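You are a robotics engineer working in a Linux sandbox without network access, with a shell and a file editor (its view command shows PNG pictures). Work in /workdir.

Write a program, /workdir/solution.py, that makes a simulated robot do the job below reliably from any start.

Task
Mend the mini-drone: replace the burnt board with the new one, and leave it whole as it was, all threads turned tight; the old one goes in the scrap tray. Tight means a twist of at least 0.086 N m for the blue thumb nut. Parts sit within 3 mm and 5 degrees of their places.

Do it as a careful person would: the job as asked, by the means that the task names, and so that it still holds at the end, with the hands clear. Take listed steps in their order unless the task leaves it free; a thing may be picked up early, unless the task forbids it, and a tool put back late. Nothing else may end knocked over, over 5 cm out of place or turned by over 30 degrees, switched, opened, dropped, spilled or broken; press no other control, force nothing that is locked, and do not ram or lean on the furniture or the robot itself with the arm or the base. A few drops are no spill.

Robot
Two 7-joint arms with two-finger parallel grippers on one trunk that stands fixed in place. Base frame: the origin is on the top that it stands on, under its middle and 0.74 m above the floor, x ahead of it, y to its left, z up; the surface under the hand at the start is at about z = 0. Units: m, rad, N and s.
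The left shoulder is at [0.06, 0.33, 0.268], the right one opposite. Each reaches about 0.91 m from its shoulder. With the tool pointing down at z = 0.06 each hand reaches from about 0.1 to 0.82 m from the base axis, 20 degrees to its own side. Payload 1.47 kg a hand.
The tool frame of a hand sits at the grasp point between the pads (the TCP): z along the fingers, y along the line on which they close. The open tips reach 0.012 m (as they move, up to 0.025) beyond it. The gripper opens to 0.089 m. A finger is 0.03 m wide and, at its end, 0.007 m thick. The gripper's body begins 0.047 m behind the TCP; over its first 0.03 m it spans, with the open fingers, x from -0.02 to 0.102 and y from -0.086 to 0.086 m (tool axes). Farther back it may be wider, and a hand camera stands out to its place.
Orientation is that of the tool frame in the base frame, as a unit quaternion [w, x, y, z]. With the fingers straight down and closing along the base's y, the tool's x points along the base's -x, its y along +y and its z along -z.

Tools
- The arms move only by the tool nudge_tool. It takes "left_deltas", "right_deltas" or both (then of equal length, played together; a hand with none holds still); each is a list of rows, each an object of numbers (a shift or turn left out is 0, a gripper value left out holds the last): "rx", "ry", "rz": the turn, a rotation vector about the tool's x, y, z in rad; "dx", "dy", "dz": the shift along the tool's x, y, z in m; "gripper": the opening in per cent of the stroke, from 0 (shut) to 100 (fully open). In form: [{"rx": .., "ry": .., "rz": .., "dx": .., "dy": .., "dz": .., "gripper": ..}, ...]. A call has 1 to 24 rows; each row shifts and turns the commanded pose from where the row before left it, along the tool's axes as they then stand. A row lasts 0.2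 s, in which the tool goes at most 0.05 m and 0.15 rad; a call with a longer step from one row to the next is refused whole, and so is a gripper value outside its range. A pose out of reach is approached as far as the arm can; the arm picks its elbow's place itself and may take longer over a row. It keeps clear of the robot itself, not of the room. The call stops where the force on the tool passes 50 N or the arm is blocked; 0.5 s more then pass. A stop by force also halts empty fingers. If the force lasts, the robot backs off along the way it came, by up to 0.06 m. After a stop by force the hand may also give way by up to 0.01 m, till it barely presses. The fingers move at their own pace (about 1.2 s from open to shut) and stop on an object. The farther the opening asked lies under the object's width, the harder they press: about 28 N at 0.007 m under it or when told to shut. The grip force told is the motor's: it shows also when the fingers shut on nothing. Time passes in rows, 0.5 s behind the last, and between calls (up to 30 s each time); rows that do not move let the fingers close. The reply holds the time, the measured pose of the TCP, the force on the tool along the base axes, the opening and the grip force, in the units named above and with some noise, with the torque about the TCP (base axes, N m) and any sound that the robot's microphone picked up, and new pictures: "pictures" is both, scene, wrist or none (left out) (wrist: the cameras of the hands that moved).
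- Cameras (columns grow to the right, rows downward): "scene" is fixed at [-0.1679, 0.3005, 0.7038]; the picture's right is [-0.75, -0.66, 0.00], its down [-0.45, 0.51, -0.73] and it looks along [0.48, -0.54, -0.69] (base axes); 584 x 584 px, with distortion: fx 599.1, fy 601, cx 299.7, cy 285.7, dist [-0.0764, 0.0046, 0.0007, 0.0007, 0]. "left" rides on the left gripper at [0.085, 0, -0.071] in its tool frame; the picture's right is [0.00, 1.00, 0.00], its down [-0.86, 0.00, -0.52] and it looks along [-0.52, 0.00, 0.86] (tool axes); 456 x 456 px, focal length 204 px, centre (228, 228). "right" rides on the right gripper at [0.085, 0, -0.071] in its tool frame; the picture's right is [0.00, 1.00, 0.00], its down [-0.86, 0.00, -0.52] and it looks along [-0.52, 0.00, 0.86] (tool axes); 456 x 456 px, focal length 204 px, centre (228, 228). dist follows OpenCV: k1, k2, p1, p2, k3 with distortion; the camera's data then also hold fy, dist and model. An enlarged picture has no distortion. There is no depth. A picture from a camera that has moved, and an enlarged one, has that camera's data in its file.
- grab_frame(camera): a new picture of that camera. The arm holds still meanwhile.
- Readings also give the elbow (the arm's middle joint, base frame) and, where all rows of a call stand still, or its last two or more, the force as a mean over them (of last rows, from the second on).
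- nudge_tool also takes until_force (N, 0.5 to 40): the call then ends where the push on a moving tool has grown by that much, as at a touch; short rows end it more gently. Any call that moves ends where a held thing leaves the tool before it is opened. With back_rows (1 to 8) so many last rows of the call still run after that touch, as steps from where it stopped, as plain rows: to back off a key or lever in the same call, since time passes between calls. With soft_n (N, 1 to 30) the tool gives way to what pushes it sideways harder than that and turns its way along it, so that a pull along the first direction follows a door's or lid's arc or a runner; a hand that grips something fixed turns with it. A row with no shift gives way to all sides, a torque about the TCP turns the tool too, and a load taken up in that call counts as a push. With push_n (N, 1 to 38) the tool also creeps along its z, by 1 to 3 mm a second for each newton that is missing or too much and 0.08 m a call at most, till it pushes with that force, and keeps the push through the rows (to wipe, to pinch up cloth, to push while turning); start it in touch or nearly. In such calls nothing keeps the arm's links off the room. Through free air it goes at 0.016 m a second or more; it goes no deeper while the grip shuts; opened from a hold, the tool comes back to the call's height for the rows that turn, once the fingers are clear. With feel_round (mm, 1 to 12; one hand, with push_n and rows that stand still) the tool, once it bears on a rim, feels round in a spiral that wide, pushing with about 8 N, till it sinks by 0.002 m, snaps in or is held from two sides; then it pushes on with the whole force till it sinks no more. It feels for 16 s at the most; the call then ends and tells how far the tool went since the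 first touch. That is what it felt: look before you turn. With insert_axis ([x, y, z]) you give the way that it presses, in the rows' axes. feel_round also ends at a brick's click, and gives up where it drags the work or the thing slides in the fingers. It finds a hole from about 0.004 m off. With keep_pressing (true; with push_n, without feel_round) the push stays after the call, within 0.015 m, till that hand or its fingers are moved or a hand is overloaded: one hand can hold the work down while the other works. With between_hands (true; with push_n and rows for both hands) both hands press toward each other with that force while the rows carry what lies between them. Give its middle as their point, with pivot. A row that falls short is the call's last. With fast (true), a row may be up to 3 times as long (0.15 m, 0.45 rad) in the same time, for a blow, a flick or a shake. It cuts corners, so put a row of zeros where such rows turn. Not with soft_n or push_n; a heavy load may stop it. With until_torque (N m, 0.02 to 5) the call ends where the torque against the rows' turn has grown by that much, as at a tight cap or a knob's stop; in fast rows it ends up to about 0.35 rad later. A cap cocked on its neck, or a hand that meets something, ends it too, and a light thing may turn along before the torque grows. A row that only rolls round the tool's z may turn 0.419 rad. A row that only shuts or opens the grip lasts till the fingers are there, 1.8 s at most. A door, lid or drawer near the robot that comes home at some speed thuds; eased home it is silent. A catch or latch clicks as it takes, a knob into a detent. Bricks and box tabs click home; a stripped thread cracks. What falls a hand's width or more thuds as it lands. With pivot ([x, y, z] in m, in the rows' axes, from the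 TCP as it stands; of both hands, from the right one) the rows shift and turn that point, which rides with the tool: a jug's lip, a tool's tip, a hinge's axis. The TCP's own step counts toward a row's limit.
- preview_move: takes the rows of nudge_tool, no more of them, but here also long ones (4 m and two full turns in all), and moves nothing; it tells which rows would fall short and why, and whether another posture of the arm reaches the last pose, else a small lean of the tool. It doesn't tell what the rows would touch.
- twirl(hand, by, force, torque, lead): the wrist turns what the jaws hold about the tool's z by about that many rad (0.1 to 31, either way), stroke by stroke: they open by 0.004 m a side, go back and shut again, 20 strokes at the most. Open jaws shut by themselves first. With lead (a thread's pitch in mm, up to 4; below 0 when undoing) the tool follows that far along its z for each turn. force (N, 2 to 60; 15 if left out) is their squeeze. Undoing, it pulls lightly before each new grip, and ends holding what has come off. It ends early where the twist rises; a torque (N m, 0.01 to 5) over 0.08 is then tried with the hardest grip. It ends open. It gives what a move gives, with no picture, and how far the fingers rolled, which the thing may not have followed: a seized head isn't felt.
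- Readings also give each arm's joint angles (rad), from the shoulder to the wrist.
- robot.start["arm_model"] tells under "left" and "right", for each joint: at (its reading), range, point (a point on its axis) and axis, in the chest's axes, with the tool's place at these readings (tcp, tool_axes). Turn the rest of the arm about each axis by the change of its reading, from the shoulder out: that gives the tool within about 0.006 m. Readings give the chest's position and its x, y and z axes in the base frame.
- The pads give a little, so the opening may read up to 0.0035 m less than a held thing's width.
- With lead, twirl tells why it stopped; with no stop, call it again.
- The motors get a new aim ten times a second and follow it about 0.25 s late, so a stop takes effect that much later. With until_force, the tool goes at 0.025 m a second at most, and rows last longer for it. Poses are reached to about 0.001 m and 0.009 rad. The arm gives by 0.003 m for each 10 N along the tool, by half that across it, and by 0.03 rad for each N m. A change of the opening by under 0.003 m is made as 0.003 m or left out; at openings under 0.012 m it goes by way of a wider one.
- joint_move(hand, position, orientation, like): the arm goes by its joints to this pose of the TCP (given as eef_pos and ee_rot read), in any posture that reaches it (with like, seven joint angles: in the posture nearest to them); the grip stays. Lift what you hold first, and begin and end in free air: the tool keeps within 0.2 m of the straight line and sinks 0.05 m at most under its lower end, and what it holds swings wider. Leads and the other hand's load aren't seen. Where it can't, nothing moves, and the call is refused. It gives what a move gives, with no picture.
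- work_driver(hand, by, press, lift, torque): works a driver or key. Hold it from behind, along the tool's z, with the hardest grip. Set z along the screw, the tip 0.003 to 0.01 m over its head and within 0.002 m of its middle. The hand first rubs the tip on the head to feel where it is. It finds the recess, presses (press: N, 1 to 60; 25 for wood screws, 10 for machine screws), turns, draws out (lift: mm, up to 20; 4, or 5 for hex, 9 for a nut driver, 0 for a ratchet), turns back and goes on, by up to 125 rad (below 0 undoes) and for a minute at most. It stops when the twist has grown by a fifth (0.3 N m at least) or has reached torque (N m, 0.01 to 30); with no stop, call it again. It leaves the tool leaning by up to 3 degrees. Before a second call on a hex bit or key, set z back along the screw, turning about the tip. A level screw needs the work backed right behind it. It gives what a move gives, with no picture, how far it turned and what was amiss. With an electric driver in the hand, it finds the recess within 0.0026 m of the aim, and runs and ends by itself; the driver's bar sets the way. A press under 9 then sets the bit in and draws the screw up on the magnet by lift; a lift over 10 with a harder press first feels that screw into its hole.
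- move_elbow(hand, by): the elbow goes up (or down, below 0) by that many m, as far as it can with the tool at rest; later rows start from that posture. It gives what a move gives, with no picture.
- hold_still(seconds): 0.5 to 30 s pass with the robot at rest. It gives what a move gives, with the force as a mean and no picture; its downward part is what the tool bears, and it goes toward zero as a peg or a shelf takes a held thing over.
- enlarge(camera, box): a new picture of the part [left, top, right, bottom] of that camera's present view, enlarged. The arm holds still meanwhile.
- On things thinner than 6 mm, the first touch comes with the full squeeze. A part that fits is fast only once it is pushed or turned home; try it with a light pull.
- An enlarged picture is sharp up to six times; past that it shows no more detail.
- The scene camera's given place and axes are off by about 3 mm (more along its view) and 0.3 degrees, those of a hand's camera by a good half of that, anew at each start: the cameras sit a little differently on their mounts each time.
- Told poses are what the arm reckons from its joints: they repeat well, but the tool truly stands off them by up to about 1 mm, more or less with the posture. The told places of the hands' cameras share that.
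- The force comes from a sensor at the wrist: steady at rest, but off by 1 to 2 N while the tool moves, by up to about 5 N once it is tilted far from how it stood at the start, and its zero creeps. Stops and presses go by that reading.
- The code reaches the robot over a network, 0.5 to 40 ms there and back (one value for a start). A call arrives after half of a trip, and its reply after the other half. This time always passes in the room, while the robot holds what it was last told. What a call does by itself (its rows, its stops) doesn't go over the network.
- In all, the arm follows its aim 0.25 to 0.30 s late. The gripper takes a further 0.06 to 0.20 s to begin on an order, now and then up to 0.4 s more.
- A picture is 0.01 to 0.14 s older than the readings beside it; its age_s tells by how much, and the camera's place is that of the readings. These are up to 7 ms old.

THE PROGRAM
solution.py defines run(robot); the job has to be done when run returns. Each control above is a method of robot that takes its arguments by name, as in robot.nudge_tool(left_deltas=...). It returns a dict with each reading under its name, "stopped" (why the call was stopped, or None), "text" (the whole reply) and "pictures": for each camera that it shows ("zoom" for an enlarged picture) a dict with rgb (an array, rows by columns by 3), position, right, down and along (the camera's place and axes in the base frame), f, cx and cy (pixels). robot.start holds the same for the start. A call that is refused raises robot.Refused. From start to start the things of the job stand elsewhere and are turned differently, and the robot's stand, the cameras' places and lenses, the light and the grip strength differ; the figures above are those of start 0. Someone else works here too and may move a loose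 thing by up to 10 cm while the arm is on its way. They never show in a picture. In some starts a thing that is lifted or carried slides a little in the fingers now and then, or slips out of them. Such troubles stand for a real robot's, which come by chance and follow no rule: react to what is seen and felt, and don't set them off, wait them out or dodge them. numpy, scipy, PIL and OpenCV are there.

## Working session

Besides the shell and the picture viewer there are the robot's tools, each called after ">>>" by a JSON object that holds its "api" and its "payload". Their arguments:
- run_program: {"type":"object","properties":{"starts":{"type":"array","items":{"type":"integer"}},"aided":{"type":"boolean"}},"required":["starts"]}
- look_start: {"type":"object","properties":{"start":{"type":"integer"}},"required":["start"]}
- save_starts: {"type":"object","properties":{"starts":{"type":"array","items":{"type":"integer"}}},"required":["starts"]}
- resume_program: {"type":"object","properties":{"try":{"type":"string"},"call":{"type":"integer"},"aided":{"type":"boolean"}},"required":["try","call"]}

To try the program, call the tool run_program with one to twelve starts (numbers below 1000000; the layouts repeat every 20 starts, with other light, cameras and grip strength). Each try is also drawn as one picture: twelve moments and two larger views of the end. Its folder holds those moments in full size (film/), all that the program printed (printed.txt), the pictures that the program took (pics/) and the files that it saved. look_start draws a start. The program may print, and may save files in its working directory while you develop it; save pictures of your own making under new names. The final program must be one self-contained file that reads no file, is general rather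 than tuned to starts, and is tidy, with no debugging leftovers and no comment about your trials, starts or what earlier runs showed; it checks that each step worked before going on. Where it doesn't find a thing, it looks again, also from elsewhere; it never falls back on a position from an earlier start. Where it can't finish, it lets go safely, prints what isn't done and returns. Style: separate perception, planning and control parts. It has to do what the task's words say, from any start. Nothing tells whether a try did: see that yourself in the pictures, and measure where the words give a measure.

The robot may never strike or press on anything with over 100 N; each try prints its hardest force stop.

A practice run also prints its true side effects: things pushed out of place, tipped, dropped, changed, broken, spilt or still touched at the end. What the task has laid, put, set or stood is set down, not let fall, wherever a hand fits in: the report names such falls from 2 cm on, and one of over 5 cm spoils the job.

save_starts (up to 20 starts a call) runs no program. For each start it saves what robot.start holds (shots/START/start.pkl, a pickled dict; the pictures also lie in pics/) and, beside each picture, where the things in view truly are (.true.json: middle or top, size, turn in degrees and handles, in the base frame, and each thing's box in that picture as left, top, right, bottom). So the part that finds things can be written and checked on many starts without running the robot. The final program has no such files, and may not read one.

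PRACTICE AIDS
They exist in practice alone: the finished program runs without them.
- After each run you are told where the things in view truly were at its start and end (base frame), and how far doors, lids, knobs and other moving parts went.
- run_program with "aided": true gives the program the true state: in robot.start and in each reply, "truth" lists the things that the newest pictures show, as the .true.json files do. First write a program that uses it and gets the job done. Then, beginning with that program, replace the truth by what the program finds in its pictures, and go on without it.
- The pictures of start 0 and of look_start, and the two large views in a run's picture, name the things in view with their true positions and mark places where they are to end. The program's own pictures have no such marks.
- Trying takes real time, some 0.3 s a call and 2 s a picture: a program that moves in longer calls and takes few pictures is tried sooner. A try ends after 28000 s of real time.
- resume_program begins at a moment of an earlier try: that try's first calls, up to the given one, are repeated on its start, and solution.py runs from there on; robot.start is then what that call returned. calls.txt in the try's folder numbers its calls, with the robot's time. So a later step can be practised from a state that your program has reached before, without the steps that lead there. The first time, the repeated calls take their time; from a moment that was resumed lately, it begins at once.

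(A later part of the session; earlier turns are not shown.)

>>> {"api": "run_program", "payload": {"starts": [4,8,10,11,12,14,15,18], "aided": true}}

```text
start 4: the program ran to its end; ended at 344 s after 212 calls; force stops 0; side effects: none; picture: runs/018_start4/film.png
truly, at the start (base frame, m): ducted frame middle [0.188, -0.147, 0.03], turned -90.0 degrees; new board middle [0.074, 0.039, 0.011], turned -17.0 degrees; drone canopy middle [0.189, -0.147, 0.043], turned -90.0 degrees; blue thumb nut middle [0.158, -0.147, 0.059], turned -90.0 degrees; blue thumb nut middle [0.22, -0.147, 0.059], turned -90.0 degrees; burnt board middle [0.189, -0.147, 0.038], turned -90.0 degrees; scrap tray top [0.18, -0.35, 0.004], turned -93.0 degrees; mini-drone leaflet middle [0.461, -0.208, 0.133], turned -93.0 degrees; lithium cell middle [0.331, 0.143, 0.041], turned -90.0 degrees; lithium cell middle [0.279, 0.143, 0.041], turned -90.0 degrees; lithium cell middle [0.331, 0.195, 0.041], turned -90.0 degrees; scrap tray middle [0.18, -0.35, 0.011], turned -93.0 degrees; lithium cell middle [0.279, 0.195, 0.041], turned -90.0 degrees; cell stand middle [0.305, 0.195, 0.009], turned -90.0 degrees; spares pad middle [0.121, 0.048, 0.004], turned -89.0 degrees; red socket cap middle [0.193, 0.16, 0.014], turned -90.0 degrees
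truly, at the end (base frame, m): ducted frame middle [0.207, -0.111, 0.03], turned -86.0 degrees; new board middle [0.074, 0.039, 0.011], turned -17.0 degrees; drone canopy middle [0.209, -0.111, 0.043], turned -86.0 degrees; blue thumb nut middle [0.178, -0.085, 0.008], turned 41.0 degrees; blue thumb nut middle [0.239, -0.108, 0.063], turned -54.0 degrees; burnt board middle [0.208, -0.111, 0.038], turned -86.0 degrees; scrap tray top [0.18, -0.35, 0.004], turned -93.0 degrees; spares pad middle [0.121, 0.048, 0.004], turned -89.0 degrees; mini-drone leaflet middle [0.461, -0.208, 0.133], turned -93.0 degrees; lithium cell middle [0.279, 0.143, 0.041], turned -90.0 degrees; scrap tray middle [0.18, -0.35, 0.011], turned -93.0 degrees; red socket cap middle [0.193, 0.16, 0.014], turned -90.0 degrees; brass thumb nut middle [0.137, 0.16, 0.012], turned 90.0 degrees; small parts board middle [0.165, 0.195, 0.01], turned -90.0 degrees; cell stand middle [0.305, 0.195, 0.009], turned -90.0 degrees; brass thumb nut middle [0.137, 0.23, 0.012], turned 90.0 degrees
DROP first nut [0.17, -0.095, 0.008] tilt 90 rel drone [ 19. -52.] hand z 0.135 dist 0.033
DROP second nut [0.22, -0.147, 0.063] tilt 0 rel drone [-31.  -0.] hand z 0.134 dist 0.024
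DROP canopy [0.209, -0.111, 0.043] tilt 0 rel drone [-22. -36.] hand z 0.135 dist 0.044
FAIL burnt board the burnt board isn't in view
calls 212 wall 750

start 8: the program ran to its end; ended at 390 s after 246 calls; force stops 0; side effects: none; picture: runs/018_start8/film.png
truly, at the start (base frame, m): ducted frame middle [0.288, -0.127, 0.03], turned -93.0 degrees; new board middle [0.148, 0.02, 0.013], turned -42.0 degrees; drone canopy middle [0.289, -0.127, 0.043], turned -93.0 degrees; blue thumb nut middle [0.258, -0.126, 0.059], turned -93.0 degrees; blue thumb nut middle [0.32, -0.129, 0.059], turned -93.0 degrees; burnt board middle [0.289, -0.127, 0.038], turned -93.0 degrees; scrap tray top [0.23, -0.3, 0.004], turned -93.0 degrees; mini-drone leaflet middle [0.564, -0.056, 0.133], turned -91.0 degrees; lithium cell middle [0.381, 0.193, 0.041], turned -90.0 degrees; lithium cell middle [0.329, 0.193, 0.041], turned -90.0 degrees; lithium cell middle [0.381, 0.245, 0.041], turned -90.0 degrees; scrap tray middle [0.23, -0.3, 0.011], turned -93.0 degrees; lithium cell middle [0.329, 0.245, 0.041], turned -90.0 degrees; cell stand middle [0.355, 0.245, 0.009], turned -90.0 degrees; spares pad middle [0.167, 0.046, 0.004], turned -93.0 degrees; lithium cell middle [0.381, 0.297, 0.041], turned -90.0 degrees
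truly, at the end (base frame, m): ducted frame middle [0.289, -0.127, 0.03], turned -81.0 degrees; new board middle [0.259, -0.08, 0.036], turned -35.0 degrees; drone canopy middle [0.341, -0.081, 0.043], turned -107.0 degrees; blue thumb nut middle [0.315, 0.018, 0.006], turned -65.0 degrees; blue thumb nut middle [0.332, -0.279, 0.006], turned -165.0 degrees; burnt board middle [0.281, -0.168, 0.036], turned -77.0 degrees; scrap tray top [0.23, -0.3, 0.004], turned -93.0 degrees; spares pad middle [0.167, 0.046, 0.004], turned -93.0 degrees; scrap tray middle [0.23, -0.3, 0.011], turned -93.0 degrees; lithium cell middle [0.329, 0.193, 0.041], turned -90.0 degrees; mini-drone leaflet middle [0.564, -0.056, 0.133], turned -91.0 degrees; lithium cell middle [0.381, 0.193, 0.041], turned -90.0 degrees; red socket cap middle [0.243, 0.21, 0.014], turned -90.0 degrees; brass thumb nut middle [0.187, 0.21, 0.012], turned 90.0 degrees; lithium cell middle [0.329, 0.245, 0.041], turned -90.0 degrees; small parts board middle [0.215, 0.245, 0.01], turned -90.0 degrees
DROP first nut [0.315, 0.018, 0.006] tilt 0 rel drone [ -18. -146.] hand z 0.115 dist 0.029
DROP second nut [0.332, -0.279, 0.006] tilt 180 rel drone [-42. 155.] hand z 0.094 dist 0.03
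DROP canopy [0.34, -0.085, 0.043] tilt 0 rel drone [-56. -34.] hand z 0.135 dist 0.045
DROP burnt board [0.281, -0.168, 0.036] tilt 6 rel drone [15. 39.] hand z 0.135 dist 0.048
DROP new board [0.259, -0.08, 0.036] tilt 5 rel drone [ 23. -48.] hand z 0.142 dist 0.054
calls 246 wall 789

start 10: the program ran to its end; ended at 325 s after 197 calls; force stops 0; side effects: none; picture: runs/018_start10/film.png
truly, at the start (base frame, m): ducted frame middle [0.244, -0.125, 0.03], turned -84.0 degrees; new board middle [0.104, 0.06, 0.005], turned 97.0 degrees; drone canopy middle [0.245, -0.125, 0.043], turned -84.0 degrees; blue thumb nut middle [0.214, -0.128, 0.059], turned -84.0 degrees; blue thumb nut middle [0.276, -0.121, 0.059], turned -84.0 degrees; burnt board middle [0.245, -0.125, 0.038], turned -84.0 degrees; scrap tray top [0.23, -0.3, 0.004], turned -93.0 degrees; mini-drone leaflet middle [0.541, -0.186, 0.133], turned -87.0 degrees; spares pad middle [0.23, 0.06, 0.004], turned -86.0 degrees; lithium cell middle [0.381, 0.193, 0.041], turned -90.0 degrees; scrap tray middle [0.23, -0.3, 0.011], turned -93.0 degrees; lithium cell middle [0.329, 0.193, 0.041], turned -90.0 degrees; lithium cell middle [0.381, 0.245, 0.041], turned -90.0 degrees; lithium cell middle [0.329, 0.245, 0.041], turned -90.0 degrees; red socket cap middle [0.243, 0.21, 0.014], turned -90.0 degrees; cell stand middle [0.355, 0.245, 0.009], turned -90.0 degrees
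truly, at the end (base frame, m): ducted frame middle [0.246, -0.132, 0.03], turned -66.0 degrees; new board middle [0.104, 0.06, 0.005], turned 97.0 degrees; drone canopy middle [0.266, -0.066, 0.043], turned -75.0 degrees; blue thumb nut middle [0.357, 0.006, 0.006], turned 145.0 degrees; blue thumb nut middle [0.354, -0.27, 0.006], turned -48.0 degrees; burnt board middle [0.246, -0.132, 0.038], turned -67.0 degrees; scrap tray top [0.23, -0.3, 0.004], turned -93.0 degrees; scrap tray middle [0.23, -0.3, 0.011], turned -93.0 degrees; spares pad middle [0.23, 0.06, 0.004], turned -86.0 degrees; mini-drone leaflet middle [0.541, -0.186, 0.133], turned -87.0 degrees; lithium cell middle [0.329, 0.193, 0.041], turned -90.0 degrees; red socket cap middle [0.243, 0.21, 0.014], turned -90.0 degrees; lithium cell middle [0.381, 0.193, 0.041], turned -90.0 degrees; brass thumb nut middle [0.187, 0.21, 0.012], turned 90.0 degrees; lithium cell middle [0.329, 0.245, 0.041], turned -90.0 degrees; small parts board middle [0.215, 0.245, 0.01], turned -90.0 degrees
DROP first nut [0.357, 0.006, 0.006] tilt 180 rel drone [-126. -118.] hand z 0.095 dist 0.024
DROP second nut [0.354, -0.27, 0.006] tilt 0 rel drone [-89. 158.] hand z 0.074 dist 0.007
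DROP canopy [0.267, -0.07, 0.043] tilt 0 rel drone [-44. -48.] hand z 0.134 dist 0.056
FAIL burnt board the fingers met something by the burnt board
calls 197 wall 680

start 11: the program ran to its end; ended at 384 s after 249 calls; force stops 0; side effects: none; picture: runs/018_start11/film.png
truly, at the start (base frame, m): ducted frame middle [0.267, -0.115, 0.03], turned -98.0 degrees; new board middle [0.139, 0.111, 0.011], turned 121.0 degrees; drone canopy middle [0.268, -0.115, 0.043], turned -98.0 degrees; blue thumb nut middle [0.237, -0.111, 0.059], turned -98.0 degrees; blue thumb nut middle [0.299, -0.12, 0.059], turned -98.0 degrees; burnt board middle [0.268, -0.115, 0.038], turned -98.0 degrees; scrap tray top [0.23, -0.3, 0.004], turned -93.0 degrees; mini-drone leaflet middle [0.55, -0.087, 0.133], turned -93.0 degrees; lithium cell middle [0.381, 0.193, 0.041], turned -90.0 degrees; lithium cell middle [0.329, 0.193, 0.041], turned -90.0 degrees; lithium cell middle [0.381, 0.245, 0.041], turned -90.0 degrees; scrap tray middle [0.23, -0.3, 0.011], turned -93.0 degrees; lithium cell middle [0.329, 0.245, 0.041], turned -90.0 degrees; cell stand middle [0.355, 0.245, 0.009], turned -90.0 degrees; lithium cell middle [0.381, 0.297, 0.041], turned -90.0 degrees; lithium cell middle [0.329, 0.297, 0.041], turned -90.0 degrees
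truly, at the end (base frame, m): ducted frame middle [0.268, -0.116, 0.03], turned -92.0 degrees; new board middle [0.17, 0.016, 0.005], turned 82.0 degrees; drone canopy middle [0.296, -0.183, 0.042], turned -90.0 degrees; blue thumb nut middle [0.31, 0.026, 0.006], turned -77.0 degrees; blue thumb nut middle [0.305, -0.19, 0.059], turned -51.0 degrees; burnt board middle [0.27, -0.117, 0.048], turned -96.0 degrees; scrap tray top [0.23, -0.3, 0.004], turned -93.0 degrees; spares pad middle [0.193, 0.098, 0.004], turned -72.0 degrees; brass thumb nut middle [0.187, 0.21, 0.012], turned 90.0 degrees; red socket cap middle [0.243, 0.21, 0.014], turned -90.0 degrees; lithium cell middle [0.329, 0.193, 0.041], turned -90.0 degrees; small parts board middle [0.215, 0.245, 0.01], turned -90.0 degrees; brass thumb nut middle [0.187, 0.28, 0.012], turned 90.0 degrees; lithium cell middle [0.381, 0.193, 0.041], turned -90.0 degrees; purple fuse middle [0.243, 0.28, 0.024], turned -90.0 degrees; lithium cell middle [0.329, 0.245, 0.041], turned -90.0 degrees
DROP first nut [0.31, 0.026, 0.006] tilt 0 rel drone [ -22. -146.] hand z 0.115 dist 0.029
DROP second nut [0.28, -0.133, 0.059] tilt 180 rel drone [-13.  17.] hand z 0.134 dist 0.045
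DROP canopy [0.296, -0.183, 0.042] tilt 3 rel drone [-29.  66.] hand z 0.135 dist 0.054
DROP burnt board [0.27, -0.117, 0.048] tilt 5 rel drone [-0.  1.] hand z 0.135 dist 0.046
DROP new board [0.17, 0.016, 0.005] tilt 180 rel drone [  98. -132.] hand z 0.14 dist 0.07
calls 249 wall 827

start 12: the program ran to its end; ended at 342 s after 211 calls; force stops 0; side effects: none; picture: runs/018_start12/film.png
truly, at the start (base frame, m): ducted frame middle [0.229, -0.12, 0.03], turned -98.0 degrees; new board middle [0.223, 0.056, 0.013], turned -39.0 degrees; drone canopy middle [0.23, -0.12, 0.043], turned -98.0 degrees; blue thumb nut middle [0.199, -0.116, 0.059], turned -98.0 degrees; blue thumb nut middle [0.261, -0.125, 0.059], turned -98.0 degrees; burnt board middle [0.23, -0.12, 0.038], turned -98.0 degrees; scrap tray top [0.23, -0.3, 0.004], turned -93.0 degrees; mini-drone leaflet middle [0.501, -0.173, 0.133], turned -104.0 degrees; scrap tray middle [0.23, -0.3, 0.011], turned -93.0 degrees; lithium cell middle [0.381, 0.193, 0.041], turned -90.0 degrees; lithium cell middle [0.329, 0.193, 0.041], turned -90.0 degrees; lithium cell middle [0.381, 0.245, 0.041], turned -90.0 degrees; lithium cell middle [0.329, 0.245, 0.041], turned -90.0 degrees; spares pad middle [0.185, 0.088, 0.004], turned -93.0 degrees; cell stand middle [0.355, 0.245, 0.009], turned -90.0 degrees; red socket cap middle [0.243, 0.21, 0.014], turned -90.0 degrees
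truly, at the end (base frame, m): ducted frame middle [0.229, -0.121, 0.03], turned -96.0 degrees; new board middle [0.223, 0.056, 0.013], turned -39.0 degrees; drone canopy middle [0.23, -0.121, 0.043], turned -96.0 degrees; blue thumb nut middle [0.235, -0.082, 0.036], turned -70.0 degrees; blue thumb nut middle [0.278, -0.049, 0.006], turned 25.0 degrees; burnt board middle [0.23, -0.121, 0.038], turned -96.0 degrees; scrap tray top [0.23, -0.3, 0.004], turned -93.0 degrees; scrap tray middle [0.23, -0.3, 0.011], turned -93.0 degrees; spares pad middle [0.185, 0.088, 0.004], turned -93.0 degrees; mini-drone leaflet middle [0.501, -0.173, 0.133], turned -104.0 degrees; lithium cell middle [0.329, 0.193, 0.041], turned -90.0 degrees; lithium cell middle [0.381, 0.193, 0.041], turned -90.0 degrees; lithium cell middle [0.329, 0.245, 0.041], turned -90.0 degrees; lithium cell middle [0.381, 0.245, 0.041], turned -90.0 degrees; cell stand middle [0.355, 0.245, 0.009], turned -90.0 degrees
DROP first nut [0.236, -0.08, 0.036] tilt 0 rel drone [  0. -40.] hand z 0.135 dist 0.045
DROP second nut [0.278, -0.049, 0.006] tilt 180 rel drone [-38. -77.] hand z 0.135 dist 0.093
DROP canopy [0.23, -0.121, 0.043] tilt 0 rel drone [ 0. -0.] hand z 0.135 dist 0.023
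FAIL burnt board the burnt board isn't in view
calls 211 wall 776

start 14: the program crashed; ended at 30 s after 18 calls; force stops 0; side effects: none; picture: runs/018_start14/film.png
truly, at the start (base frame, m): ducted frame middle [0.29, -0.127, 0.03], turned -90.0 degrees; new board middle [0.352, 0.073, 0.005], turned -121.0 degrees; drone canopy middle [0.291, -0.127, 0.043], turned -90.0 degrees; blue thumb nut middle [0.26, -0.127, 0.059], turned -90.0 degrees; blue thumb nut middle [0.322, -0.127, 0.059], turned -90.0 degrees; burnt board middle [0.291, -0.127, 0.038], turned -90.0 degrees; scrap tray top [0.23, -0.3, 0.004], turned -93.0 degrees; mini-drone leaflet middle [0.538, -0.121, 0.133], turned -82.0 degrees; scrap tray middle [0.23, -0.3, 0.011], turned -93.0 degrees; lithium cell middle [0.381, 0.193, 0.041], turned -90.0 degrees; lithium cell middle [0.329, 0.193, 0.041], turned -90.0 degrees; lithium cell middle [0.381, 0.245, 0.041], turned -90.0 degrees; spares pad middle [0.23, 0.06, 0.004], turned -86.0 degrees; lithium cell middle [0.329, 0.245, 0.041], turned -90.0 degrees; cell stand middle [0.355, 0.245, 0.009], turned -90.0 degrees; lithium cell middle [0.381, 0.297, 0.041], turned -90.0 degrees
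truly, at the end (base frame, m): ducted frame middle [0.29, -0.127, 0.03], turned -90.0 degrees; new board middle [0.352, 0.073, 0.005], turned -121.0 degrees; drone canopy middle [0.291, -0.127, 0.043], turned -90.0 degrees; blue thumb nut middle [0.26, -0.127, 0.059], turned -90.0 degrees; blue thumb nut middle [0.322, -0.127, 0.059], turned -90.0 degrees; burnt board middle [0.291, -0.127, 0.038], turned -90.0 degrees; scrap tray top [0.23, -0.3, 0.004], turned -93.0 degrees; scrap tray middle [0.23, -0.3, 0.011], turned -93.0 degrees; spares pad middle [0.23, 0.06, 0.004], turned -86.0 degrees; mini-drone leaflet middle [0.538, -0.121, 0.133], turned -82.0 degrees; lithium cell middle [0.329, 0.193, 0.041], turned -90.0 degrees; lithium cell middle [0.381, 0.193, 0.041], turned -90.0 degrees; red socket cap middle [0.243, 0.21, 0.014], turned -90.0 degrees; brass thumb nut middle [0.187, 0.21, 0.012], turned 90.0 degrees; lithium cell middle [0.329, 0.245, 0.041], turned -90.0 degrees; lithium cell middle [0.381, 0.245, 0.041], turned -90.0 degrees
Traceback (most recent call last):
  File "solution.py", line 1699, in run
    _run(_Proxy(robot)); print('calls',_N[0],'wall',round(_time.time()-t))
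    ~~~~^^^^^^^^^^^^^^^
  File "solution.py", line 1704, in _run
    R=Repair(robot); hand,bench=R.hand,R.bench; R.look_over()
                                                ~~~~~~~~~~~^^
  File "solution.py", line 1375, in look_over
    self.bench.calibrate()
    ~~~~~~~~~~~~~~~~~~~~^^
  File "solution.py", line 1289, in calibrate
    raise Setback("the canopy isn't in every picture")
<run_path>.Setback: the canopy isn't in every picture

start 15: the program ran to its end; ended at 162 s after 99 calls; force stops 0; side effects: none; picture: runs/018_start15/film.png
truly, at the start (base frame, m): ducted frame middle [0.211, -0.156, 0.03], turned -88.0 degrees; new board middle [0.398, -0.119, 0.005], turned 22.0 degrees; drone canopy middle [0.212, -0.156, 0.043], turned -88.0 degrees; blue thumb nut middle [0.181, -0.158, 0.059], turned -88.0 degrees; blue thumb nut middle [0.243, -0.155, 0.059], turned -88.0 degrees; burnt board middle [0.212, -0.156, 0.038], turned -88.0 degrees; scrap tray top [0.28, -0.35, 0.004], turned -93.0 degrees; scrap tray middle [0.28, -0.35, 0.011], turned -93.0 degrees; mini-drone leaflet middle [0.611, -0.158, 0.133], turned -90.0 degrees; spares pad middle [0.28, 0.01, 0.004], turned -86.0 degrees; lithium cell middle [0.379, 0.143, 0.041], turned -90.0 degrees; lithium cell middle [0.431, 0.143, 0.041], turned -90.0 degrees; lithium cell middle [0.379, 0.195, 0.041], turned -90.0 degrees; lithium cell middle [0.431, 0.195, 0.041], turned -90.0 degrees; red socket cap middle [0.293, 0.16, 0.014], turned -90.0 degrees; cell stand middle [0.405, 0.195, 0.009], turned -90.0 degrees
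truly, at the end (base frame, m): ducted frame middle [0.21, -0.155, 0.03], turned -86.0 degrees; new board middle [0.398, -0.119, 0.005], turned 22.0 degrees; drone canopy middle [0.211, -0.155, 0.043], turned -86.0 degrees; blue thumb nut middle [0.225, -0.165, 0.061], turned -72.0 degrees; blue thumb nut middle [0.242, -0.153, 0.059], turned -86.0 degrees; burnt board middle [0.211, -0.155, 0.038], turned -86.0 degrees; scrap tray top [0.28, -0.35, 0.004], turned -93.0 degrees; spares pad middle [0.28, 0.01, 0.004], turned -86.0 degrees; scrap tray middle [0.28, -0.35, 0.011], turned -93.0 degrees; brass thumb nut middle [0.237, 0.16, 0.012], turned 90.0 degrees; red socket cap middle [0.293, 0.16, 0.014], turned -90.0 degrees; lithium cell middle [0.379, 0.143, 0.041], turned -90.0 degrees; lithium cell middle [0.431, 0.143, 0.041], turned -90.0 degrees; mini-drone leaflet middle [0.611, -0.158, 0.133], turned -90.0 degrees; small parts board middle [0.265, 0.195, 0.01], turned -90.0 degrees; lithium cell middle [0.379, 0.195, 0.041], turned -90.0 degrees
DROP first nut [0.224, -0.165, 0.061] tilt 90 rel drone [-13.   9.] hand z 0.135 dist 0.048
FAIL second nut the fingers met something by the second nut
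calls 99 wall 290

start 18: the program ran to its end; ended at 379 s after 246 calls; force stops 0; side effects: none; picture: runs/018_start18/film.png
truly, at the start (base frame, m): ducted frame middle [0.281, -0.118, 0.03], turned -97.0 degrees; new board middle [0.133, -0.002, 0.005], turned -102.0 degrees; drone canopy middle [0.282, -0.119, 0.043], turned -97.0 degrees; blue thumb nut middle [0.251, -0.115, 0.059], turned -97.0 degrees; blue thumb nut middle [0.312, -0.123, 0.059], turned -97.0 degrees; burnt board middle [0.282, -0.119, 0.038], turned -97.0 degrees; scrap tray top [0.23, -0.3, 0.004], turned -93.0 degrees; scrap tray middle [0.23, -0.3, 0.011], turned -93.0 degrees; mini-drone leaflet middle [0.525, -0.055, 0.133], turned -90.0 degrees; lithium cell middle [0.381, 0.193, 0.041], turned -90.0 degrees; lithium cell middle [0.329, 0.193, 0.041], turned -90.0 degrees; lithium cell middle [0.381, 0.245, 0.041], turned -90.0 degrees; spares pad middle [0.23, 0.06, 0.004], turned -86.0 degrees; lithium cell middle [0.329, 0.245, 0.041], turned -90.0 degrees; cell stand middle [0.355, 0.245, 0.009], turned -90.0 degrees; lithium cell middle [0.381, 0.297, 0.041], turned -90.0 degrees
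truly, at the end (base frame, m): ducted frame middle [0.281, -0.119, 0.03], turned -92.0 degrees; new board middle [0.221, -0.043, 0.036], turned -110.0 degrees; drone canopy middle [0.291, -0.047, 0.042], turned 82.0 degrees; blue thumb nut middle [0.329, -0.259, 0.006], turned -44.0 degrees; blue thumb nut middle [0.334, 0.059, 0.008], turned 8.0 degrees; burnt board middle [0.282, -0.119, 0.038], turned -92.0 degrees; scrap tray top [0.23, -0.3, 0.004], turned -93.0 degrees; spares pad middle [0.23, 0.06, 0.004], turned -86.0 degrees; lithium cell middle [0.329, 0.193, 0.041], turned -90.0 degrees; red socket cap middle [0.243, 0.21, 0.014], turned -90.0 degrees; brass thumb nut middle [0.187, 0.21, 0.012], turned 90.0 degrees; scrap tray middle [0.23, -0.3, 0.011], turned -93.0 degrees; mini-drone leaflet middle [0.525, -0.055, 0.133], turned -90.0 degrees; lithium cell middle [0.381, 0.193, 0.041], turned -90.0 degrees; small parts board middle [0.215, 0.245, 0.01], turned -90.0 degrees; lithium cell middle [0.329, 0.245, 0.041], turned -90.0 degrees
DROP first nut [0.329, -0.259, 0.006] tilt 0 rel drone [-65. 134.] hand z 0.115 dist 0.028
DROP second nut [0.334, 0.059, 0.008] tilt 90 rel drone [ -41. -179.] hand z 0.094 dist 0.01
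DROP canopy [0.291, -0.047, 0.042] tilt 178 rel drone [ -6. -72.] hand z 0.135 dist 0.043
DROP burnt board [0.282, -0.119, 0.038] tilt 0 rel drone [0. 1.] hand z 0.135 dist 0.001
DROP new board [0.221, -0.043, 0.036] tilt 5 rel drone [ 58. -74.] hand z 0.14 dist 0.046
calls 246 wall 780
```

```bash
cd /workdir && ls && wc -l src/*.py && cat build.sh
```

```text
__pycache__
build.sh
dev
layouts.txt
pics
runs
shots
solution.py
src
start0
view
  105 src/00_head.py
  234 src/10_models.py
  136 src/20_fit.py
  206 src/30_table.py
  232 src/40_plan.py
  231 src/50_control.py
  193 src/60_bench.py
  306 src/70_job.py
 1643 total
#!/bin/sh
# ./build.sh [dev/extra.py ...] : src/*.py (+ extras) -> solution.py
cd /workdir && cat src/*.py "$@" > solution.py && python -m py_compile solution.py && wc -l solution.py
```

```bash
cd /workdir && cat src/00_head.py src/10_models.py src/20_fit.py
```

```text
"""Mend the mini-drone: swap its burnt board for the new one and close it up again.

The left hand does the work; the right one holds the drone down while the nuts are screwed on.

Parts of this file:
  geometry    rigid poses as 4 x 4 matrices
  models      shapes and sizes of the parts
  perception  colour maps of the table, and edge fits of the models in close pictures
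  planning    arm postures, free places on the table and grasps
  control     guarded moves, grips and screwing strokes
  tracking    looking for the parts, and noting where they are
  job         the steps of the repair, each one checked before the next
"""
import collections
import itertools
import re

import cv2
import numpy as np
from scipy.spatial.transform import Rotation

MM = 1e-3


class Trouble(Exception):
    """The job can't be finished."""


class Setback(Trouble):
    """A step went wrong, and may be tried again."""


# ======================================================================================
# Geometry
# ======================================================================================

def turn(vector):
    return Rotation.from_rotvec(vector).as_matrix()


def turn_vector(matrix):
    return Rotation.from_matrix(matrix[:3, :3]).as_rotvec()


def pose(place=(0, 0, 0), axes=np.eye(3)):
    out = np.eye(4)
    out[:3, :3], out[:3, 3] = axes, place
    return out


def level(place, yaw):
    return pose(place, turn([0, 0, yaw]))


def inverse(frame):
    return np.linalg.inv(frame)


def carry(frame, points):
    return np.asarray(points, float) @ frame[:3, :3].T + frame[:3, 3]


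def shifted(frame, by):
    return pose(frame[:3, 3] + by, frame[:3, :3])


def raised(frame, by):
    return shifted(frame, [0, 0, by])


def box(x_range, y_range, z_range):
    return np.array(list(itertools.product(x_range, y_range, z_range)))


def wrap(angle):
    return (angle + np.pi) % (2 * np.pi) - np.pi


def heading(angle):
    return np.array([np.cos(angle), np.sin(angle), 0.0])


def yaw_of(frame):
    return np.arctan2(frame[1, 0], frame[0, 0])


def tilt_of(frame):
    return np.arccos(np.clip(frame[2, 2], -1, 1))


def flat_gap(a, b):
    return float(np.hypot(a[0] - b[0], a[1] - b[1]))


FINGERS_DOWN = np.diag([-1.0, 1.0, -1.0])


def tool_pose(place, yaw):
    """Fingers straight down; the hand camera stands behind the TCP and looks toward yaw."""
    return pose(place, turn([0, 0, yaw]) @ FINGERS_DOWN)


def tool_yaw(frame):
    return np.arctan2(-frame[0, 1], frame[1, 1])


# ======================================================================================
# Models (millimetres; origin in the middle of the underside, x toward the drone's nose)
# ======================================================================================

PLATE_Z = 0.033           # the drone's top plate above the table
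STUD_X = 0.031            # the two studs, from the drone's middle
STUD_HEIGHT = 0.028
DUCTS = box((-0.048, 0.048), (-0.048, 0.048), [0])
DUCT_RADIUS, DUCT_HEIGHT = 0.045, 0.030
PAD_HEIGHT = 0.008
TRAY_FLOOR = 0.004
PITCH = 0.0007
THREAD_LEAD = PITCH / (2 * np.pi)       # per radian
THREAD_LENGTH = 0.004     # a loose nut rests this far above its seat

# Mixes of red, green and blue that are high on one side of an edge and low on the other.
LIGHT, TEAL, BLUE, GOLD, RED = range(5)
MIXES = np.array([[0.33, 0.34, 0.33], [-1.0, 1.4, -0.4], [0.0, -1.0, 1.0], [0.7, 0.3, -0.6], [1.0, -0.6, -0.4]],
                 np.float32)


def rectangle(x0, x1, y0, y1):
    return np.array([[x0, y0], [x1, y0], [x1, y1], [x0, y1]], float)


def disc(x, y, radius, corners=24):
    angle = np.arange(corners) * 2 * np.pi / corners
    return np.c_[x + radius * np.cos(angle), y + radius * np.sin(angle)]


def rounded(half_x, half_y, radius):
    arcs = []
    for quarter, (sx, sy) in enumerate([(1, 1), (-1, 1), (-1, -1), (1, -1)]):
        angle = (quarter + np.linspace(0, 1, 7)) * np.pi / 2
        arcs.append(np.c_[sx * (half_x - radius) + radius * np.cos(angle),
                          sy * (half_y - radius) + radius * np.sin(angle)])
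    return np.vstack(arcs)


def arrow(tail, neck, tip, shaft, head):
    return np.array([[tail, -shaft], [neck, -shaft], [neck, -head], [tip, 0],
                     [neck, head], [neck, shaft], [tail, shaft]], float)


class Model:
    """The edges of a part that a camera can find, and a plain painting of it from above.

    Each edge sample has a place, a tangent with the higher value of its colour mix on the
    left, and may be seen only from eyes that face (+1) or don't face (-1) its wall.
    """

    def __init__(self, name, size):
        self.name, self.size = name, np.array(size) * MM
        self.samples, self.posts, self.paints = [], [], []

    def edge(self, outline, z, mix, step=1.5, hole=False, facing=0):
        for a, b in zip(outline, np.roll(outline, -1, axis=0)):
            length = np.linalg.norm(b - a)
            count = max(1, int(length / step + 0.01))
            along = (b - a) / length
            for point in a + np.outer((np.arange(count) + 0.5) / count, b - a):
                self.samples.append([*(point * MM), z * MM, *(-along if hole else along), 0, mix, facing])

    def wall(self, outline, bottom, top, mix, step=1.5):
        """The silhouette of an upright prism."""
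        self.edge(outline, top, mix, step, facing=-1)
        self.edge(outline, bottom, mix, step, facing=1)

    def post(self, x, y, radius, bottom, top, mix):
        """The two sides of an upright cylinder."""
        self.posts.append((np.array([x, y]) * MM, radius * MM, np.arange(bottom, top, 1.0) * MM, mix))

    def paint(self, outline, colour):
        self.paints.append((outline * MM, colour))

    def edges_from(self, eye):
        """Places, tangents and mixes of the edges that an eye (in the part's frame) sees."""
        rows = np.array(self.samples).reshape(-1, 8)
        sight = eye - rows[:, :3]
        faces = (rows[:, 4] * sight[:, 0] - rows[:, 3] * sight[:, 1]) / np.linalg.norm(sight, axis=1)
        rows = [rows[(rows[:, 7] == 0) | (rows[:, 7] * faces > 0.03)]]
        for middle, radius, heights, mix in self.posts:
            toward = eye[:2] - middle
            if np.linalg.norm(toward) > 0.25 * eye[2]:
                side = np.array([-toward[1], toward[0]]) / np.linalg.norm(toward)
                rows += [[[*(middle + sign * radius * side), z, 0, 0, sign, mix, 0] for z in heights]
                         for sign in (1, -1)]
        rows = np.vstack(rows)
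        return rows[:, :3], rows[:, 3:6], rows[:, 6].astype(int)

    def picture(self, yaw, grain):
        """The painting turned by yaw, at grain metres a pixel, and its mask."""
        fine = 4
        half = int(max(np.linalg.norm(outline, axis=1).max() for outline, _ in self.paints) / grain) + 1
        canvas = np.zeros(((2 * half + 1) * fine,) * 2 + (4,), np.uint8)
        for outline, colour in self.paints:
            points = (outline @ turn([0, 0, yaw])[:2, :2].T / grain + half + 0.5) * fine - 0.5
            cv2.fillPoly(canvas, [np.round(points).astype(np.int32)], (*colour, 255))
        canvas = cv2.resize(canvas, (2 * half + 1,) * 2, interpolation=cv2.INTER_AREA).astype(np.float32)
        return canvas[..., :3], (canvas[..., 3] > 250).astype(np.float32)


class Turned(Model):
    """A bored stack of cylinders, each (radius, bottom, top), that may be seen from any side."""

    def __init__(self, name, size, drums, bore, mix):
        super().__init__(name, size)
        self.drums, self.bore, self.mix = np.array(drums) * MM, bore * MM, mix

    @staticmethod
    def pierced(drum, eye, points):
        """Whether the lines from the eye through the points pass through the drum."""
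        sight = points - eye
        ends = np.sort((drum[1:] - eye[2]) / (sight[:, 2:] + 1e-9), axis=1)
        nearest = np.clip(-sight[:, :2] @ eye[:2] / ((sight[:, :2] ** 2).sum(1) + 1e-12), *ends.T)
        return np.linalg.norm(eye[:2] + nearest[:, None] * sight[:, :2], axis=1) < drum[0] + 0.3 * MM

    def edges_from(self, eye):
        outward = np.c_[disc(0, 0, 1, 48), np.zeros(48)]
        around, across = np.cross([0, 0, 1], outward), np.cross([0, 0, 1], eye)
        distance, edges = np.linalg.norm(eye), []
        for index, (radius, bottom, top) in enumerate(self.drums):
            rows = []
            for z, facing in ((top, -1), (bottom, 1)):
                rim, above = radius * outward + [0, 0, z], np.sign(eye[2] - z)
                rows += list(np.c_[rim, above * around][facing * above * ((eye - rim) * outward).sum(1) > 0.03 * distance])
            if np.linalg.norm(across) > 0.25 * distance:
                rows += [[*(sign * radius * across[:2] / np.linalg.norm(across)), z, 0, 0, sign]
                         for sign in (1, -1) for z in np.arange(bottom + 0.6 * MM, top, MM)]
            rows = np.array(rows).reshape(-1, 6)
            for other in np.delete(self.drums, index, axis=0):
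                rows = rows[~self.pierced(other, eye, rows[:, :3])]
            edges.append(rows)
        z = self.size[2] * (eye[2] > 0)
        if abs(eye[2] - z) > 0.35 * distance:
            edges.append(np.c_[self.bore * outward + [0, 0, z], -np.sign(eye[2]) * around][::2])
        rows = np.vstack(edges)
        return rows[:, :3], rows[:, 3:], np.full(len(rows), self.mix)


def board_model():
    board = Model("board", (34, 34, 9))
    board.paint(rounded(17, 17, 3.5), (25, 70, 45))
    board.paint(rectangle(-6.5, 10.5, -7.5, 7.5), (30, 30, 36))
    board.paint(rectangle(-17, -11.2, -4.3, 4.3), (130, 130, 130))
    board.paint(rectangle(14.6, 17, -8.5, 8.5), (140, 125, 50))
    mark = arrow(-4.63, 1.2, 8.72, 2.08, 5.77)
    board.paint(mark, (195, 190, 180))
    board.edge(mark, 7.9, LIGHT, step=0.8)
    for side in (1, -1):
        socket = rectangle(-8.82, 8.82, *sorted((side * 12.8, side * 17.28)))
        board.paint(socket, (185, 180, 165))
        board.wall(socket, 4.8, 8.7, LIGHT)
        for end in (1, -1):
            board.paint(disc(end * 12.75, side * 12.75, 3), (25, 55, 95))
            board.edge(disc(end * 12.75, side * 12.75, 3, 16), 8.8, BLUE, facing=-1)
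            board.edge(disc(end * 12.75, side * 12.75, 1.42, 10), 8.8, BLUE, hole=True)
    for y in np.arange(-4, 5) * 1.98:
        board.edge(rectangle(14.77, 17.19, y - 0.66, y + 0.66), 4.8, GOLD, step=2)
    return board


def canopy_model():
    canopy = Model("canopy", (84, 45, 20))
    canopy.wall(rounded(42.08, 22.55, 9), 0, 20, TEAL, step=3)
    for x in np.arange(-15, 16, 6):
        canopy.edge(rectangle(x - 1.2, x + 1.2, -14, 14), 20, TEAL, step=3, hole=True)
    return canopy


def tray_model():
    tray = Model("tray", (100, 100, 22))
    tray.wall(rounded(49.5, 49.5, 8), 0, 22, RED, step=4)
    return tray


def plate_model(bare):
    """The drone's top plate with its studs; the arrow on it shows only while it is bare."""
    plate = Model("plate", (91, 48, 28))
    plate.edge(rounded(45.3, 24, 9), 0, LIGHT, step=3, hole=True, facing=-1)
    for end in (1, -1):
        plate.post(end * 31, 0, 2.14, 3, 25, LIGHT)
        plate.wall(disc(end * 31, 0, 2.1, 20), 0, 27, LIGHT)
    if bare:
        mark = arrow(-8.24, -1.02, 8.36, 2.61, 7.2)
        plate.paint(rectangle(-20, 20, -20, 20), (40, 42, 50))
        plate.paint(mark, (220, 220, 220))
        plate.edge(mark, 0.35, LIGHT, step=0.8)
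    return plate


def drone_model():
    """The ducted frame as it looks from above, with or without what sits on its plate."""
    drone = Model("drone", (190, 190, 33))
    drone.paint(disc(0, 0, 70), (110, 105, 100))
    for x, y in rectangle(-48, 48, -48, 48):
        drone.paint(disc(x, y, 52), (150, 145, 135))
    drone.paint(rectangle(-8, 8, -55, 55), (55, 55, 58))
    for x, y in rectangle(-48, 48, -48, 48):
        drone.paint(disc(x, y, 47), (175, 172, 168))
        drone.paint(disc(x, y, 43), (105, 92, 90))
        drone.paint(disc(x, y, 32), (95, 58, 68))
        drone.paint(disc(x, y, 12), (28, 28, 32))
    drone.paint(rounded(45, 24, 9), (32, 48, 52))
    return drone


BOARD, CANOPY, TRAY, DRONE = board_model(), canopy_model(), tray_model(), drone_model()
NUT = Turned("thumb nut", (16, 16, 12), [(8.06, 3.9, 11.35), (5.5, 0.3, 3.9)], 2.4, BLUE)
PLATE, BARE_PLATE = plate_model(bare=False), plate_model(bare=True)


MOUNTED, HELD, ASIDE, ASTRAY, SCRAPPED = range(5)


class Part:
    """A part of the drone: how it is held, where it belongs and where it was last seen."""

    def __init__(self, name, model, tip_height=0.0, gap=0.0, entry=0.0, seat=(0, 0, 0), burnt=None, state=MOUNTED):
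        self.name, self.model, self.burnt, self.state = name, model, burnt, state
        self.width = model.size[1]
        self.opening = self.width + gap
        self.tip_height = tip_height        # of the fingertips over its underside
        self.entry = entry                  # height over its seat at which it meets its pins or studs
        self.seat = level(seat, 0)          # in the frame of the drone's plate
        self.quarters = {NUT: np.arange(8) / 2, CANOPY: (0, 2)}.get(model, range(4))
        self.pose = None
        self.rise = 0.0                     # how far a nut stands up its thread
        self.tight = False

    @property
    def mounted(self):
        return self.state == MOUNTED

# ======================================================================================
# Perception: pictures and edge fits
# ======================================================================================

class View:
    """A picture with its camera.

    mount corrects the told camera in its own axes.
    """

    def __init__(self, picture, mount=np.zeros(6)):
        self.rgb = np.asarray(picture["rgb"], np.float32)
        axes = np.array([picture["right"], picture["down"], picture["along"]], float).T
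        self.told = pose(picture["position"], Rotation.from_matrix(axes).as_matrix())
        self.focal = np.array([picture["f"], picture.get("fy", picture["f"])])
        self.centre = np.array([picture["cx"], picture["cy"]]) - 0.5
        self.bend = picture.get("dist", (0, 0))[:2]
        self.mixed = cv2.GaussianBlur(self.rgb @ MIXES.T, (0, 0), 1.0)
        self.correct(mount)
        self.open = np.ones(self.rgb.shape[:2], np.uint8)

    def hide(self, boxes):
        """Leave out what lies behind these boxes, each given by its corners."""
        for corners in boxes:
            cv2.fillConvexPoly(self.open, cv2.convexHull(self.project(corners).clip(-1e4, 1e4).astype(np.int32)), 0)

    def correct(self, mount):
        self.mount = np.array(mount, float)
        self.camera = self.told @ pose(mount[:3], turn(mount[3:]))
        self.eye = self.camera[:3, 3]

    def project(self, points):
        local = (points - self.eye) @ self.camera[:3, :3]
        flat = local[..., :2] / np.maximum(local[..., 2:], 1e-3)
        spread = np.minimum((flat ** 2).sum(-1, keepdims=True), 1.0)
        return flat * (1 + self.bend[0] * spread + self.bend[1] * spread ** 2) * self.focal + self.centre

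    def grain_at(self, point):
        """Metres a pixel at that point."""
        return float((point - self.eye) @ self.camera[:3, 2] / self.focal[0])

    def shows(self, pixels):
        last = np.array(self.rgb.shape[1::-1]) - 1
        cells = np.round(pixels).clip(0, last).astype(int)
        return np.all((pixels > 1) & (pixels < last - 1), axis=-1) & (self.open[cells[..., 1], cells[..., 0]] > 0)


def find_edges(view, model, frame, reach):
    """Look across each model edge, up to reach metres to either side, for the picture's edge.

    Gives the samples in view, their normals in the picture, where along the normal
    the edge lies, and whether one was found.
    """
    points, tangents, mixes = model.edges_from(carry(inverse(frame), view.eye))
    pixels = view.project(carry(frame, points))
    shown = view.shows(pixels)
    points, tangents, mixes, pixels = points[shown], tangents[shown], mixes[shown], pixels[shown]
    if len(points) == 0:
        return points, pixels, np.zeros(0), np.zeros(0, bool)
    along = view.project(carry(frame, points + 1e-4 * tangents)) - pixels
    along /= np.linalg.norm(along, axis=1, keepdims=True) + 1e-12
    outward = np.c_[-along[:, 1], along[:, 0]]
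    span = max(2.0, reach / view.grain_at(frame[:3, 3]))
    offsets = np.arange(-np.ceil(span) - 2, np.ceil(span) + 2.1, 0.5)
    grid = (pixels[:, None] + offsets[None, :, None] * outward[:, None]).astype(np.float32)
    rows = np.arange(len(points))
    profile = cv2.remap(view.mixed, grid[..., 0], grid[..., 1], cv2.INTER_LINEAR,
                        borderMode=cv2.BORDER_REPLICATE)[rows, :, mixes]
    fall, offsets = profile[:, :-4] - profile[:, 4:], offsets[2:-2]
    peak = (fall[:, 1:-1] >= fall[:, :-2]) & (fall[:, 1:-1] > fall[:, 2:])
    best = 1 + np.argmax(peak * fall[:, 1:-1] * np.exp(-0.5 * (offsets[1:-1] / span) ** 2), axis=1)
    before, top, after = fall[rows, best - 1], fall[rows, best], fall[rows, best + 1]
    found = peak[rows, best - 1] & (top > 4)
    for mix in set(mixes):
        found[mixes == mix] &= top[mixes == mix] > 0.2 * np.percentile(top[mixes == mix], 80)
    offset = offsets[best] + 0.25 * (after - before) / np.maximum(2 * top - before - after, 1e-6) * found
    return points, outward, (pixels * outward).sum(1) + offset, found


def edge_misses(view, frame, edges):
    """How far, in metres, the found edges lie from the model's."""
    points, outward, where, _ = edges
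    return (where - (view.project(carry(frame, points)) * outward).sum(1)) * view.grain_at(frame[:3, 3])


def support(views, model, frame):
    """The share of the model's edges that the pictures bear out."""
    hits = []
    for view in views:
        edges = find_edges(view, model, frame, 0.8 * MM)
        near = max(0.25 * MM, 0.7 * view.grain_at(frame[:3, 3]))
        hits.append(edges[3] & (np.abs(edge_misses(view, frame, edges)) < near))
    hits = np.concatenate(hits)
    return hits.sum() / max(len(hits), 30)


# How far a fit may stray from its guess: along x, y and z, and turning about them.
FREE = np.array([0.02, 0.02, 0.01, 0.5, 0.5, 0.5])
LYING = np.array([0.02, 0.02, 0.003, 2e-4, 2e-4, 0.5])
AT_HEIGHT = np.array([0.02, 0.02, 2e-5, 2e-4, 2e-4, 0.5])
IN_JAWS = np.array([0.002, 0.0005, 0.005, 0.002, 0.1, 0.005])      # in the tool's axes
MOUNT_SLACK = np.array([0.002, 0.002, 0.002, 0.003, 0.003, 0.003])


def fit(views, model, guess, slack=FREE, reach=2.5 * MM, axes=np.eye(3), with_mount=False):
    """Move the model from its guess till its edges lie on those in the pictures.

    With with_mount the hand camera's mount is corrected too. Gives the pose and its support.
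    """
    def apply(values):
        if with_mount:
            for view in views:
                view.correct(values[6:])
        return pivot @ pose(values[:3], turn(values[3:6])) @ inverse(pivot) @ guess

    def misses(values):
        frame = apply(values)
        return np.concatenate([edge_misses(view, frame, found)[found[3]] for view, found in zip(views, edges)])

    pivot = pose(carry(guess, [0, 0, model.size[2] / 2]), axes)
    values = np.r_[np.zeros(6), views[0].mount] if with_mount else np.zeros(6)
    slack = np.r_[slack, MOUNT_SLACK] if with_mount else slack
    for span in np.geomspace(reach, 0.5 * MM, 7):
        edges = [find_edges(view, model, apply(values), span) for view in views]
        if sum(found[3].sum() for found in edges) < 12:
            return apply(values), 0.0
        for _ in range(3):
            miss = misses(values)
            slope = np.array([misses(values + step) - miss for step in 1e-6 * np.eye(len(values))]).T / 1e-6
            weight = 1 / (1 + (miss / (0.3 * span)) ** 2) ** 2 / (0.6 * span) ** 2
            values = values - np.linalg.solve(slope.T @ (weight[:, None] * slope) + np.diag(slack ** -2.0),
                                              slope.T @ (weight * miss) + values / slack ** 2)
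    frame = apply(values)
    return frame, support(views, model, frame)
```

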